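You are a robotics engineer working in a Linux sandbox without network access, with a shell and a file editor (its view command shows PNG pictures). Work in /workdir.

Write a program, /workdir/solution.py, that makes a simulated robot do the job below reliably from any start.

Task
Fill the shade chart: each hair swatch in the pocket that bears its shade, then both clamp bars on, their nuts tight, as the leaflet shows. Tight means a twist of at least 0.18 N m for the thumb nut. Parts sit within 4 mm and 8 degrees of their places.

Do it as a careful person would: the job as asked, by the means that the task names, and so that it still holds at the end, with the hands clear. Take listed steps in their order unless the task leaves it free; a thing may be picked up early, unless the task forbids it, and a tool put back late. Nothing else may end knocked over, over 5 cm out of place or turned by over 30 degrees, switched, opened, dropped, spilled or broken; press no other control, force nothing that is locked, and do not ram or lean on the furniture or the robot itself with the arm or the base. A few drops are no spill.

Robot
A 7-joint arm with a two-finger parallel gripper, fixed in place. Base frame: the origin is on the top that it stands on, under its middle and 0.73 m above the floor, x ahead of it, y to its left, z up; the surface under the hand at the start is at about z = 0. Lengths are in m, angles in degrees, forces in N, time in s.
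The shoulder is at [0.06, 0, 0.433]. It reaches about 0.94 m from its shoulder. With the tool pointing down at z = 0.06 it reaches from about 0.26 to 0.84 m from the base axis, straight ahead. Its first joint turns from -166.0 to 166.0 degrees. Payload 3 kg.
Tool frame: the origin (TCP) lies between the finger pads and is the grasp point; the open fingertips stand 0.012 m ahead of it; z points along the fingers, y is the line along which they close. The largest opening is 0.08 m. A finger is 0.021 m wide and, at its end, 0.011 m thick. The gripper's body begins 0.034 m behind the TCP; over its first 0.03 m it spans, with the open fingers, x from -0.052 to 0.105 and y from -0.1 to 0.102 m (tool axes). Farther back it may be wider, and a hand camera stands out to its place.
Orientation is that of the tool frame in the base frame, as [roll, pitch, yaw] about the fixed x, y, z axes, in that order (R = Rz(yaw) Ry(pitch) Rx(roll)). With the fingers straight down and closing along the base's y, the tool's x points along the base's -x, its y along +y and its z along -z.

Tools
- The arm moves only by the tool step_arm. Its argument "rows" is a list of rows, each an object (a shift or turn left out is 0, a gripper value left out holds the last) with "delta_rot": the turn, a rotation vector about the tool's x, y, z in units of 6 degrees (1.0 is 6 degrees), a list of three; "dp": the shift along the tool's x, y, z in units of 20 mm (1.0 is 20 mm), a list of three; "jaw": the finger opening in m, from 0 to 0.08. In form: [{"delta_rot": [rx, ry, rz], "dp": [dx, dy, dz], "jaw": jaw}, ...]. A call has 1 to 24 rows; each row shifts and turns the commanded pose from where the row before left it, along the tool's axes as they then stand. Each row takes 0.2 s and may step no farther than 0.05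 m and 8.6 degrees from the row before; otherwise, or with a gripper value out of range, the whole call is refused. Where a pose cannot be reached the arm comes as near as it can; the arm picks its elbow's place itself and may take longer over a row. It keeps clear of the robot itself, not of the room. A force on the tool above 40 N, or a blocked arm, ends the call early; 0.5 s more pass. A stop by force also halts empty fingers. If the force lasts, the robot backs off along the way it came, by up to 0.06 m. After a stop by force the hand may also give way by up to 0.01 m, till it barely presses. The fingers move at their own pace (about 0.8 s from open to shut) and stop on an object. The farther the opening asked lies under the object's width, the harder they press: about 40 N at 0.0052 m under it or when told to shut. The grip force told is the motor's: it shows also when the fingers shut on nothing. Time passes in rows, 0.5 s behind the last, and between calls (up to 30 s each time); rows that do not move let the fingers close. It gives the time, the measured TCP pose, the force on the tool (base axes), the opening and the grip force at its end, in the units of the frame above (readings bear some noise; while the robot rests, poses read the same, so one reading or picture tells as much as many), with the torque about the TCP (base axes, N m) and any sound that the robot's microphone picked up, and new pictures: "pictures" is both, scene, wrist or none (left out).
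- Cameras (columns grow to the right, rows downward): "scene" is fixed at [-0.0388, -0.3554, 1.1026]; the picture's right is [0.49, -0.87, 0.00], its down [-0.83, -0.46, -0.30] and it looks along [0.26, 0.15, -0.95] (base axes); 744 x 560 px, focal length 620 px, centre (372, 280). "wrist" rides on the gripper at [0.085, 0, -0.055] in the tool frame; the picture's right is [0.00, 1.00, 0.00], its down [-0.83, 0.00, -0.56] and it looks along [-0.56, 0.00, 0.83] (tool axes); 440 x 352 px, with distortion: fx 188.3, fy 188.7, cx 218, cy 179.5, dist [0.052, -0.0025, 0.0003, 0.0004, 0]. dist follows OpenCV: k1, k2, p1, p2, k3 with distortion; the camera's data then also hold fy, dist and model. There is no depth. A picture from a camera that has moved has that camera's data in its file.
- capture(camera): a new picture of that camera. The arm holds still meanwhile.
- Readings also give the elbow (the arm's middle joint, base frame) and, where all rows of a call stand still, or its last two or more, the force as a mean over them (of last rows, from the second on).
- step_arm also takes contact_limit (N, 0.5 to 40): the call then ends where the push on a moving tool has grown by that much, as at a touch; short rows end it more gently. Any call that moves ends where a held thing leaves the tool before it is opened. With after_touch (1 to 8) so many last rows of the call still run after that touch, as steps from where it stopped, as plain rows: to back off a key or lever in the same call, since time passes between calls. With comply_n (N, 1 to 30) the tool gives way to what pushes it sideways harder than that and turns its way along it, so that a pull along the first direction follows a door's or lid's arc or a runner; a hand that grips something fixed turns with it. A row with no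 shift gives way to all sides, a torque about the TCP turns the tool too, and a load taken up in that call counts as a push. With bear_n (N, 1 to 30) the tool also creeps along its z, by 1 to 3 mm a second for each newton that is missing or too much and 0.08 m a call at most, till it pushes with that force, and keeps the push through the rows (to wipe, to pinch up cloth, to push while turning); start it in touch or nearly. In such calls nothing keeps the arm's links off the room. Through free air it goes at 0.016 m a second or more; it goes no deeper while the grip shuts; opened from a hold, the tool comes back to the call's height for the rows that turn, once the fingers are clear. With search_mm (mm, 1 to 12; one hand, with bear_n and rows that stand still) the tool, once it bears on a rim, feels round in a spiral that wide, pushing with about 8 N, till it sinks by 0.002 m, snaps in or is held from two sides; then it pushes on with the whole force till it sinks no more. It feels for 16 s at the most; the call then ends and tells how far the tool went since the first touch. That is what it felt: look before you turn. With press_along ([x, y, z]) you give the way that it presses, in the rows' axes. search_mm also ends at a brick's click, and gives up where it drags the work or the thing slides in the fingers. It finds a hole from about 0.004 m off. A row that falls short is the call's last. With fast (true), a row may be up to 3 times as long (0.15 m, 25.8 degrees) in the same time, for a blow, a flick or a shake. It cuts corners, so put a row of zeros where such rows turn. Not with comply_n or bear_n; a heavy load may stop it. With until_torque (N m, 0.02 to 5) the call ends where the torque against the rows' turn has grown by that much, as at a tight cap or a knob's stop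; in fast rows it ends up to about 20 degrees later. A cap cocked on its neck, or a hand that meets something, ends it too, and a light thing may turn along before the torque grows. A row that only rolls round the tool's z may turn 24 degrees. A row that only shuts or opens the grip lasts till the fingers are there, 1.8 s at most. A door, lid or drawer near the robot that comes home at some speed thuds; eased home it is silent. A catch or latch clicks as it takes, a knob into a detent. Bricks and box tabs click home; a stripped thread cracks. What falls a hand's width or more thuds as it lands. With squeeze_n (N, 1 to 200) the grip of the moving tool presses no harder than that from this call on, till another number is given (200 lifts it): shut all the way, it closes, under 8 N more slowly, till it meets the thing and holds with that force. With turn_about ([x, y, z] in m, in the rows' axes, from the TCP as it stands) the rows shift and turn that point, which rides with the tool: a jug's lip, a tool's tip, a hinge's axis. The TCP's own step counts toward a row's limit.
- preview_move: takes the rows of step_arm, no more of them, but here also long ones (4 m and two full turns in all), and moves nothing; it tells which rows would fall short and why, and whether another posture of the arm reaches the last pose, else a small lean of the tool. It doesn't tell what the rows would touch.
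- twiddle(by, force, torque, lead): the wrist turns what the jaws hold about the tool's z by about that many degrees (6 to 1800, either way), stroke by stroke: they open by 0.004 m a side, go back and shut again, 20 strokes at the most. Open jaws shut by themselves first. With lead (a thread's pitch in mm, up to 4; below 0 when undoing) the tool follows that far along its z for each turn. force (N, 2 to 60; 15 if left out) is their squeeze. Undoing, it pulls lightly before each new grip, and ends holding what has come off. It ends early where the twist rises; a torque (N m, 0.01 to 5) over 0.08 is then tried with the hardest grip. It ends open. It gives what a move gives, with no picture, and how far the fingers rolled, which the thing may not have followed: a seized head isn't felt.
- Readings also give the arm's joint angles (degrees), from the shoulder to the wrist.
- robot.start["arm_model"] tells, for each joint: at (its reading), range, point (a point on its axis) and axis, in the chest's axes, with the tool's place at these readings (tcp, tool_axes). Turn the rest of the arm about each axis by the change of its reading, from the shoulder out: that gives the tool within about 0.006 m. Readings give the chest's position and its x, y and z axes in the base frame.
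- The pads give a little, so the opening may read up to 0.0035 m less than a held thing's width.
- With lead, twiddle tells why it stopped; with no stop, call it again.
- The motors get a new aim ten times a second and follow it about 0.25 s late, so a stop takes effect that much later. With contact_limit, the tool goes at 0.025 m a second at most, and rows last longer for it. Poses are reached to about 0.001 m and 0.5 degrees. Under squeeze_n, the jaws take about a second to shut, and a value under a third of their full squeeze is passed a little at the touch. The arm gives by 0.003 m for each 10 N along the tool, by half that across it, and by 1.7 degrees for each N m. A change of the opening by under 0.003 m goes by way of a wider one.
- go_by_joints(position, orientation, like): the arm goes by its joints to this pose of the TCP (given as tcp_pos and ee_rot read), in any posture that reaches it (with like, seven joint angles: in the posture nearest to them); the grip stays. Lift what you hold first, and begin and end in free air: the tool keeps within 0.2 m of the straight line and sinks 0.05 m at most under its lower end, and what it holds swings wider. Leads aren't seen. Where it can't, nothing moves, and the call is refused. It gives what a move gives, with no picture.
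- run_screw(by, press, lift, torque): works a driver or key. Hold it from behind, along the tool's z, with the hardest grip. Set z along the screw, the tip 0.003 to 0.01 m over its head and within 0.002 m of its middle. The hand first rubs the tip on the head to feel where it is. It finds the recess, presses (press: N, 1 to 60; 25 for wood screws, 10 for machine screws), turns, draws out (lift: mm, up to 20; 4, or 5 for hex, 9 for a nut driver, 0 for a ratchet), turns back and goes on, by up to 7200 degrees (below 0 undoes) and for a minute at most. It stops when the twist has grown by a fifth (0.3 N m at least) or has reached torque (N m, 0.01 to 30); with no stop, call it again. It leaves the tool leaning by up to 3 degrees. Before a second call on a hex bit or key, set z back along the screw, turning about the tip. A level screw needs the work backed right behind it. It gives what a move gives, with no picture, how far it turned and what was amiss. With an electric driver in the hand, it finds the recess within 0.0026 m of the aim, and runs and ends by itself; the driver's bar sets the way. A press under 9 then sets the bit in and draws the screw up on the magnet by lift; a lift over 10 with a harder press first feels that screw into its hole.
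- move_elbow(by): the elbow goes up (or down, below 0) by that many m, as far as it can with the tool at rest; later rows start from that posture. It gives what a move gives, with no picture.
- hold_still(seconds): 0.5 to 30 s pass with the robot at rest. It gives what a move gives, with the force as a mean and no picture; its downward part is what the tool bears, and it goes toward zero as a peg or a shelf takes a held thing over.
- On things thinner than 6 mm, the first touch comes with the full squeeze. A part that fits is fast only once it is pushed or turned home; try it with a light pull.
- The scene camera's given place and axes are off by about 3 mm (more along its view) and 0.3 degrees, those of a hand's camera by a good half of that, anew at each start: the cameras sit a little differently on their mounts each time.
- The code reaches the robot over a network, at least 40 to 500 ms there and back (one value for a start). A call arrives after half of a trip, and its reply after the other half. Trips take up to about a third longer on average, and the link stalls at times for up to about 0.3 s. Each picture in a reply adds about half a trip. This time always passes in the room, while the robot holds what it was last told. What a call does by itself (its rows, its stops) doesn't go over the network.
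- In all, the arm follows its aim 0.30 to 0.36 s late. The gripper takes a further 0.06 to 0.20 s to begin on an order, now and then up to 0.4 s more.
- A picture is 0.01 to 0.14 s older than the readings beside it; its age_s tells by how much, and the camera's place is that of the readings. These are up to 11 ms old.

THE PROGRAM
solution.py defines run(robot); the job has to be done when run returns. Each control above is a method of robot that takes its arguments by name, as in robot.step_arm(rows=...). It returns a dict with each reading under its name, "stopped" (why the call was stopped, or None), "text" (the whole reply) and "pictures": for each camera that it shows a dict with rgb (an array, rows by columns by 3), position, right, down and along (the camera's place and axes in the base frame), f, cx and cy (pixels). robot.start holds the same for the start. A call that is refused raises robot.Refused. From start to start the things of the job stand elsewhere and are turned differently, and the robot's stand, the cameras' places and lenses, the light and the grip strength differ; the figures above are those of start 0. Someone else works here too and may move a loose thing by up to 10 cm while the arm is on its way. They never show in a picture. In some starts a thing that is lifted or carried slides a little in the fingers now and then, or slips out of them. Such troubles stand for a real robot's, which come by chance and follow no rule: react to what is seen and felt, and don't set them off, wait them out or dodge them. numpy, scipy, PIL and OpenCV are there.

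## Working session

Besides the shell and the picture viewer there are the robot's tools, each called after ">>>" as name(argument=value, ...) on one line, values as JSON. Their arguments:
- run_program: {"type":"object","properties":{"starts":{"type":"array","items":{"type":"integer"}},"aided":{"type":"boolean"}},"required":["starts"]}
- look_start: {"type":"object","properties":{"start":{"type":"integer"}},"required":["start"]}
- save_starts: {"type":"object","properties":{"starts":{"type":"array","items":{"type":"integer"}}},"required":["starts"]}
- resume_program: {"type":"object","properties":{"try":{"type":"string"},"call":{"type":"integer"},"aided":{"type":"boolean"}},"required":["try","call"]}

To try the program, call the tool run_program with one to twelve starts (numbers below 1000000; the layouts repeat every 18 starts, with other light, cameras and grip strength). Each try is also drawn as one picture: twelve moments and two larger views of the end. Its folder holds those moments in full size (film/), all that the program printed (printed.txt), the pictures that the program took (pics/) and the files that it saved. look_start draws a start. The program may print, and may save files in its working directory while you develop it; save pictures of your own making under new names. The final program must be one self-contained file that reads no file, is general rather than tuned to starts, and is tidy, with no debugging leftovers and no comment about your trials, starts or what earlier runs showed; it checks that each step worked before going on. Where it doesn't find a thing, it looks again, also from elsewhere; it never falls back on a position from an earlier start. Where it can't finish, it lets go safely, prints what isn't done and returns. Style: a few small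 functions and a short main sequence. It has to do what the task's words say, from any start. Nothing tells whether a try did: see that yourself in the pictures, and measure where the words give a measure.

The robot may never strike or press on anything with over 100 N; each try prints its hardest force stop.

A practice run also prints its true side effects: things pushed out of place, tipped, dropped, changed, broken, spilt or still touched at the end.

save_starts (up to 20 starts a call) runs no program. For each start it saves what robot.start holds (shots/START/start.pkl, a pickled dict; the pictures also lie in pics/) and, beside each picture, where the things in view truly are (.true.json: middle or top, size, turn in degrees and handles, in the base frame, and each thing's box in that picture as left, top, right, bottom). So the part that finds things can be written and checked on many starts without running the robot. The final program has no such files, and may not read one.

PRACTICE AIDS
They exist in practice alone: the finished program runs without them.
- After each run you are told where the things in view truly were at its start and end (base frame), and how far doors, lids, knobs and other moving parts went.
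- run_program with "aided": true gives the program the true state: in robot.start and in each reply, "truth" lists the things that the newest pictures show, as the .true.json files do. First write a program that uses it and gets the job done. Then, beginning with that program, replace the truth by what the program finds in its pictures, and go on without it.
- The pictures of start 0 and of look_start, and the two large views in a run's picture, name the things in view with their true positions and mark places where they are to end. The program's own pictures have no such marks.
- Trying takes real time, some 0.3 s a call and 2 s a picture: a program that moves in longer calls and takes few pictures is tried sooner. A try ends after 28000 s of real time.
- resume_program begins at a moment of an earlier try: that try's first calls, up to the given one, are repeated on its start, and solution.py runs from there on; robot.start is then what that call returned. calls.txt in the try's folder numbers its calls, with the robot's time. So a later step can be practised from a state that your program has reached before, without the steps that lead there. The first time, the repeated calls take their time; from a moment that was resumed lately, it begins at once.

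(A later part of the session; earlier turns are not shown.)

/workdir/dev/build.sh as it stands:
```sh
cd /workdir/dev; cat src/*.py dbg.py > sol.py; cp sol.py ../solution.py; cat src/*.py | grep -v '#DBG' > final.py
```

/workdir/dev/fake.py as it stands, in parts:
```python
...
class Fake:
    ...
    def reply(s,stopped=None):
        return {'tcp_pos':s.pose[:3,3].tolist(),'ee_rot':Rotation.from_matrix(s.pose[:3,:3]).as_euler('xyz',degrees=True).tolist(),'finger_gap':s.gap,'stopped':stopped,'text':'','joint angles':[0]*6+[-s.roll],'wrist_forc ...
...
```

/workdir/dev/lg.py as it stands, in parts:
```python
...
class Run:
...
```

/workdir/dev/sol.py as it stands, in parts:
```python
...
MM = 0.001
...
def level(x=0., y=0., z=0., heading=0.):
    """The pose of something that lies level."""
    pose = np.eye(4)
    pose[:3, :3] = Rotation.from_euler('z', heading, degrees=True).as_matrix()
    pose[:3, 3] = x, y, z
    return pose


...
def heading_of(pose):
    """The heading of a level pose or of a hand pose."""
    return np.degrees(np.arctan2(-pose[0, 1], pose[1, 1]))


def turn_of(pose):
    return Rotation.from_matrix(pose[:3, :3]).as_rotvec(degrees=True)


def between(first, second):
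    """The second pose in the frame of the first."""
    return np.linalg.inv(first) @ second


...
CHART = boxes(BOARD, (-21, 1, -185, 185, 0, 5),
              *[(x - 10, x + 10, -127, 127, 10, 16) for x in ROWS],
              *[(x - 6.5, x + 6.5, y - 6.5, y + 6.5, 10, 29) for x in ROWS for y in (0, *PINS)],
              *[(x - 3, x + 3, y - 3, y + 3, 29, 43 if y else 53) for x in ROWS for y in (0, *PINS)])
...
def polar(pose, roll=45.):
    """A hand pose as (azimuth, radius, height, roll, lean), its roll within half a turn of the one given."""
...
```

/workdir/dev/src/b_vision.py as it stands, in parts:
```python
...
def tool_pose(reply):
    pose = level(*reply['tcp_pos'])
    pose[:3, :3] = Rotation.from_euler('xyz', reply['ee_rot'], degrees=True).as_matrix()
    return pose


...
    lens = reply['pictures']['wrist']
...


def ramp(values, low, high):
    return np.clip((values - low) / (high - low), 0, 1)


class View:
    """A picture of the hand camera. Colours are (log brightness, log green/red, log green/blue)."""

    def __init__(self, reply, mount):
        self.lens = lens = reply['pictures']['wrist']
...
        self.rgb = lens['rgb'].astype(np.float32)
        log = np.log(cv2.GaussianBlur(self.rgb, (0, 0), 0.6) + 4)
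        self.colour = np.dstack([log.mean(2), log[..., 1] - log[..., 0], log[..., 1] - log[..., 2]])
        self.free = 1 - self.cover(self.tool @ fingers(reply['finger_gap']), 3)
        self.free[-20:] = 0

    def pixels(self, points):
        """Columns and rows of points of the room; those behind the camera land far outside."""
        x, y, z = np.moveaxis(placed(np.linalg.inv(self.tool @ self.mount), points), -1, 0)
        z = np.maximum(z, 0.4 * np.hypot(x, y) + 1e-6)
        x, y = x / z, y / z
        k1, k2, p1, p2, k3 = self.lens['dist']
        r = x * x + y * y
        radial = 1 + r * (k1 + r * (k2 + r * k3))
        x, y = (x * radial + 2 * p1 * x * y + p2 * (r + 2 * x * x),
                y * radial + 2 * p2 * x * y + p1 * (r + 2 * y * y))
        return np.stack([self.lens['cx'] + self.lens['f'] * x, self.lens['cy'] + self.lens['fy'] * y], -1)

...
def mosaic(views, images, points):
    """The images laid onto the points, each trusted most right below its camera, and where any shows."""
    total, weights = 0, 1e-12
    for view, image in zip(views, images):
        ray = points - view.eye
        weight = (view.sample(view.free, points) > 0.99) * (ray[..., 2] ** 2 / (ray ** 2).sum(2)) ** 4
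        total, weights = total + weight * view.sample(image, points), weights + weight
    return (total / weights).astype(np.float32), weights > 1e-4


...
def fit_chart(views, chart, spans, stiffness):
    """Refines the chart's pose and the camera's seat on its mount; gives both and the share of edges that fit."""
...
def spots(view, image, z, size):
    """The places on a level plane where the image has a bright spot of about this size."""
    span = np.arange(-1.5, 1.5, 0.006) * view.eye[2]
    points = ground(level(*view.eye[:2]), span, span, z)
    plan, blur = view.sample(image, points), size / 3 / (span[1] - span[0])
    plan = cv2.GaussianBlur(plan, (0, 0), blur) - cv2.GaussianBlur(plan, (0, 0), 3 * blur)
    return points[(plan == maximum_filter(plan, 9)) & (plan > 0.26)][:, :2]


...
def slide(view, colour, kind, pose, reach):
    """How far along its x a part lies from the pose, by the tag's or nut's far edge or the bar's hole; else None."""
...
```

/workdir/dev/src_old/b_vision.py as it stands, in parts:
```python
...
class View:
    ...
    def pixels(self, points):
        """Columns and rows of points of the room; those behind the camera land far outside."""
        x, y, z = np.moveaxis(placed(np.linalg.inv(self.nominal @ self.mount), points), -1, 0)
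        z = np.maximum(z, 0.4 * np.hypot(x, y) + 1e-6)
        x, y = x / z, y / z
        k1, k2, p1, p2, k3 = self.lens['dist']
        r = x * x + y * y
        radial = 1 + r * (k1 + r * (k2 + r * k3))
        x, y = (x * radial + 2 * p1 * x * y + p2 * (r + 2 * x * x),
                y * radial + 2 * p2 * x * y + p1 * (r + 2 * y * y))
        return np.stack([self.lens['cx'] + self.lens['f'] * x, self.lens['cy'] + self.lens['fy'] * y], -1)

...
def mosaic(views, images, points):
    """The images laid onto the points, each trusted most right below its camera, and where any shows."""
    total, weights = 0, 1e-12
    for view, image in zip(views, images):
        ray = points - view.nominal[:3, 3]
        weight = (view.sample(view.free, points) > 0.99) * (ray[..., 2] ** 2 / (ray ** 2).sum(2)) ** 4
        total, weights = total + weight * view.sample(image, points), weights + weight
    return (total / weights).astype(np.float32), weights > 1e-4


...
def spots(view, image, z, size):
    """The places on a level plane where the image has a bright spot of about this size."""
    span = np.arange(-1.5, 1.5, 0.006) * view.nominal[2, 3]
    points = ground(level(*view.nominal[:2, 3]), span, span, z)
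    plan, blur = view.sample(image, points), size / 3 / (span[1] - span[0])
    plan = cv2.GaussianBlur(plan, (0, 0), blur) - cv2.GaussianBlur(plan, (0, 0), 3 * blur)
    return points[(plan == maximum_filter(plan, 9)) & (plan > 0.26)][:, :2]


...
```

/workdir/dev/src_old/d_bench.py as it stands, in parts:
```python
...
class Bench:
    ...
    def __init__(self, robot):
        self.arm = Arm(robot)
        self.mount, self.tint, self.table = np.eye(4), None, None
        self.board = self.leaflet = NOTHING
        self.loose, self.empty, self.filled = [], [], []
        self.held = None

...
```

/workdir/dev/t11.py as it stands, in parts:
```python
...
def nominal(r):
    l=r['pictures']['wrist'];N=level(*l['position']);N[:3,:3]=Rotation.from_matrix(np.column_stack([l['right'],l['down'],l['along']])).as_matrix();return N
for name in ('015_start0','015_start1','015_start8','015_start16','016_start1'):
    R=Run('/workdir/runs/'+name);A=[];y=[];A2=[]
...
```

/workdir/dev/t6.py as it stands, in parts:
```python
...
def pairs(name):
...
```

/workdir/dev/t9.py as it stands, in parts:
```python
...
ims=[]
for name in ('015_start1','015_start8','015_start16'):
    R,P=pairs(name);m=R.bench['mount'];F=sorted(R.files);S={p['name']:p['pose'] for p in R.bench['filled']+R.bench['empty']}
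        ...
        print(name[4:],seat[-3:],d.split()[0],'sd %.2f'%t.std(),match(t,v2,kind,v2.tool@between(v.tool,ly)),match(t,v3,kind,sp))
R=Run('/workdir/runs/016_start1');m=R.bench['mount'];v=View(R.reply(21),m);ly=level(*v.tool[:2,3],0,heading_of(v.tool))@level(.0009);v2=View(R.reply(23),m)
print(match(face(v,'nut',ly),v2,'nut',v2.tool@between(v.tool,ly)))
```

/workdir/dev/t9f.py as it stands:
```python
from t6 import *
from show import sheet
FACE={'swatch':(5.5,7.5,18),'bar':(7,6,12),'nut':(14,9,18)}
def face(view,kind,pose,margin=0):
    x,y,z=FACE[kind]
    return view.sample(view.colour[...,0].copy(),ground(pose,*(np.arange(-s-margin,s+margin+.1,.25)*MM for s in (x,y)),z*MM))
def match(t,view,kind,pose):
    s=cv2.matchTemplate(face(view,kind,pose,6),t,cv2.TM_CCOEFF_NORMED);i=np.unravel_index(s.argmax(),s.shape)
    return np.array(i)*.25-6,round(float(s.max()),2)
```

```bash
cd /workdir/dev; cp -r src src_old; python - <<'EOF'
p='src/b_vision.py';s=open(p).read()
old=s[s.index("def ramp("):s.index("        self.rgb = lens")]
new='''def camera_mount(reply):
    """The hand camera's stated pose in the tool frame."""
    lens = reply['pictures']['wrist']
    pose = level(*lens['position'])
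    pose[:3, :3] = Rotation.from_matrix(np.column_stack([lens['right'], lens['down'], lens['along']])).as_matrix()
    return between(tool_pose(reply), pose)


def ramp(values, low, high):
    return np.clip((values - low) / (high - low), 0, 1)


class View:
    """A picture of the hand camera. Colours are (log brightness, log green/red, log green/blue)."""

    def __init__(self, reply, mount):
        self.lens = lens = reply['pictures']['wrist']
        self.tool, self.mount = tool_pose(reply), mount
        self.eye = (self.tool @ mount)[:3, 3]
'''
s=s.replace(old,new)
s=s.replace("self.nominal @ self.mount","self.tool @ self.mount").replace("view.nominal[:3, 3]","view.eye").replace("view.nominal[:2, 3]","view.eye[:2]").replace("view.nominal[2, 3]","view.eye[2]")
assert 'nominal' not in s
open(p,'w').write(s)
EOF
sed -i 's/self.mount, self.tint, self.table = np.eye(4), None, None/self.mount, self.tint, self.table = camera_mount(robot.start), None, None/' src/d_bench.py; sh build.sh
cat > t12.py <<'EOF'
from t6 import *
for name in ('015_start0','015_start1','015_start8','015_start16'):
    R=Run('/workdir/runs/'+name);F=sorted(R.files)[:12]
    m=camera_mount(R.reply(F[0]));views=[View(R.reply(n),m) for n in F]
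    old=R.bench['board'][0]@np.linalg.inv(CHART[0])
    chart,m2,share=fit_chart(views,old,(0.004,0.003,0.002,0.0015),.3)
    e=between(old,chart);print(name,'chart moved',e[:2,3]*1e3,round(heading_of(e),2),'share',round(share,3),'mount',m2[:3,3]*1e3,turn_of(between(m,m2)), chart[:2,3]*1e3)
    if name=='015_start0': continue
    from t9f import *
    R,P=pairs(name);F=sorted(R.files);S={p['name']:chart@between(old,p['pose']) for p in R.bench['filled']+R.bench['empty']};A=[];B=[]
    for seat,g,c,d in P:
        if 'swatch' not in seat: continue
        v=View(R.reply(g),m2);lean=polar(v.tool)[4];tx={20:12.3,25:11.6,30:11,10:13.3,38:9.6}[min((20,25,30,10,38),key=lambda x:abs(x-lean))]
        ly=level(*v.tool[:2,3],0,heading_of(v.tool))@level(-tx*MM);sh=slide(v,v.colour,'swatch',ly,.004);ly=ly@level(sh or 0)
        t=face(v,'swatch',ly);v2=View(R.reply(c),m2);v3=View(R.reply([n for n in F if n>c][0]),m2)
        a,b=match(t,v2,'swatch',v2.tool@between(v.tool,ly)),match(t,v3,'swatch',S[seat]);A.append([sh*1e3,*a[0],a[1],*b[0],b[1]])
    print(np.array(A).T)
EOF
sed -n '1,9p' t9.py > t9f.py; python t12.py
```

```text
015_start0 chart moved [-0.24 -1.02] 0.02 share 0.929 mount [ 84.47   1.73 -54.61] [-0.13  0.09  0.04] [308.43 -93.29]
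015_start1 chart moved [ 0.18 -0.98] -0.03 share 0.936 mount [ 84.18  -1.05 -54.15] [-0.17  0.12  0.14] [308.27 -93.15]
[[ 0.6   2.2  -0.4   0.6   0.1   0.8   0.2  -0.3   2.    0.7   1.4   0.3  -0.2 ]
 [ 0.    0.    0.    0.    0.    0.    0.    0.    3.25  0.    0.    0.    0.  ]
 [ 0.    0.    0.    0.    0.    0.    0.    0.    0.25  0.    0.    0.    0.  ]
 [ 0.99  0.99  1.    0.99  1.    1.    1.    0.99  0.52  0.97  0.98  0.98  0.99]
 [ 0.5  -0.5   0.5   0.    0.25  1.    0.25  0.5  -6.    0.    0.    0.    0.5 ]
 [ 0.25 -0.75 -0.25 -0.5  -0.5   0.5  -0.5  -0.25 -6.   -0.5  -0.75 -0.25 -0.5 ]
 [ 0.94  0.84  0.94  0.86  0.92  0.9   0.83  0.89  0.    0.84  0.77  0.81  0.9 ]]
015_start8 chart moved [-0.57 -0.54] 0.04 share 0.934 mount [ 86.21  -0.52 -55.95] [-0.15 -0.01 -0.  ] [308.22 -22.59]
[[-0.4  -1.2  -0.1  -0.7   0.3   0.2   1.7  -2.2  -0.9   0.5   2.   -0.2  -1.6 ]
 [ 0.    0.    0.    0.    0.    0.   -3.    0.    0.    0.   -2.25  0.    0.  ]
 [ 0.    0.    0.    0.    0.    0.    0.    0.    0.    0.    0.    0.    0.  ]
 [ 0.99  0.99  0.98  0.97  0.99  0.99  0.92  1.    0.98  0.98  0.91  0.99  0.99]
 [ 0.    0.    0.5   0.    0.5   0.5  -6.    0.25  0.5   0.    0.25  0.5   0.5 ]
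 [-0.25  0.25  0.5   0.5   0.    0.   -6.   -0.25  0.25 -0.25  0.    0.25  0.5 ]
 [ 0.91  0.92  0.88  0.85  0.89  0.83  0.    0.9   0.87  0.8   0.8   0.83  0.9 ]]
015_start16 chart moved [-0.31 -1.08] -0.01 share 0.928 mount [ 83.93   0.41 -53.07] [-0.01  0.03  0.07] [283.73 152.11]
[[-0.1  -0.    0.3  -1.   -1.6  -0.3  -0.1   0.2  -0.9   0.8  -1.5  -0.8 ]
 [ 0.    0.    0.    5.25 -0.25 -0.5   0.    0.25  0.    0.   -0.5   0.  ]
 [ 0.    0.    0.    0.5   0.25  0.    0.    4.25  0.    0.    0.    0.  ]
 [ 1.    0.96  0.9   0.85  0.96  0.96  0.93  0.74  0.99  0.97  0.98  0.97]
 [ 0.75  0.25  0.5   4.    0.75  1.    0.25  0.    0.75  0.25  0.75  0.25]
 [-0.25 -0.5  -0.5   0.75 -0.25  0.5  -0.5   0.25  0.25  0.25  0.25  0.25]
 [ 0.9   0.87  0.85  0.81  0.9   0.88  0.61  0.76  0.84  0.63  0.87  0.8 ]]
```

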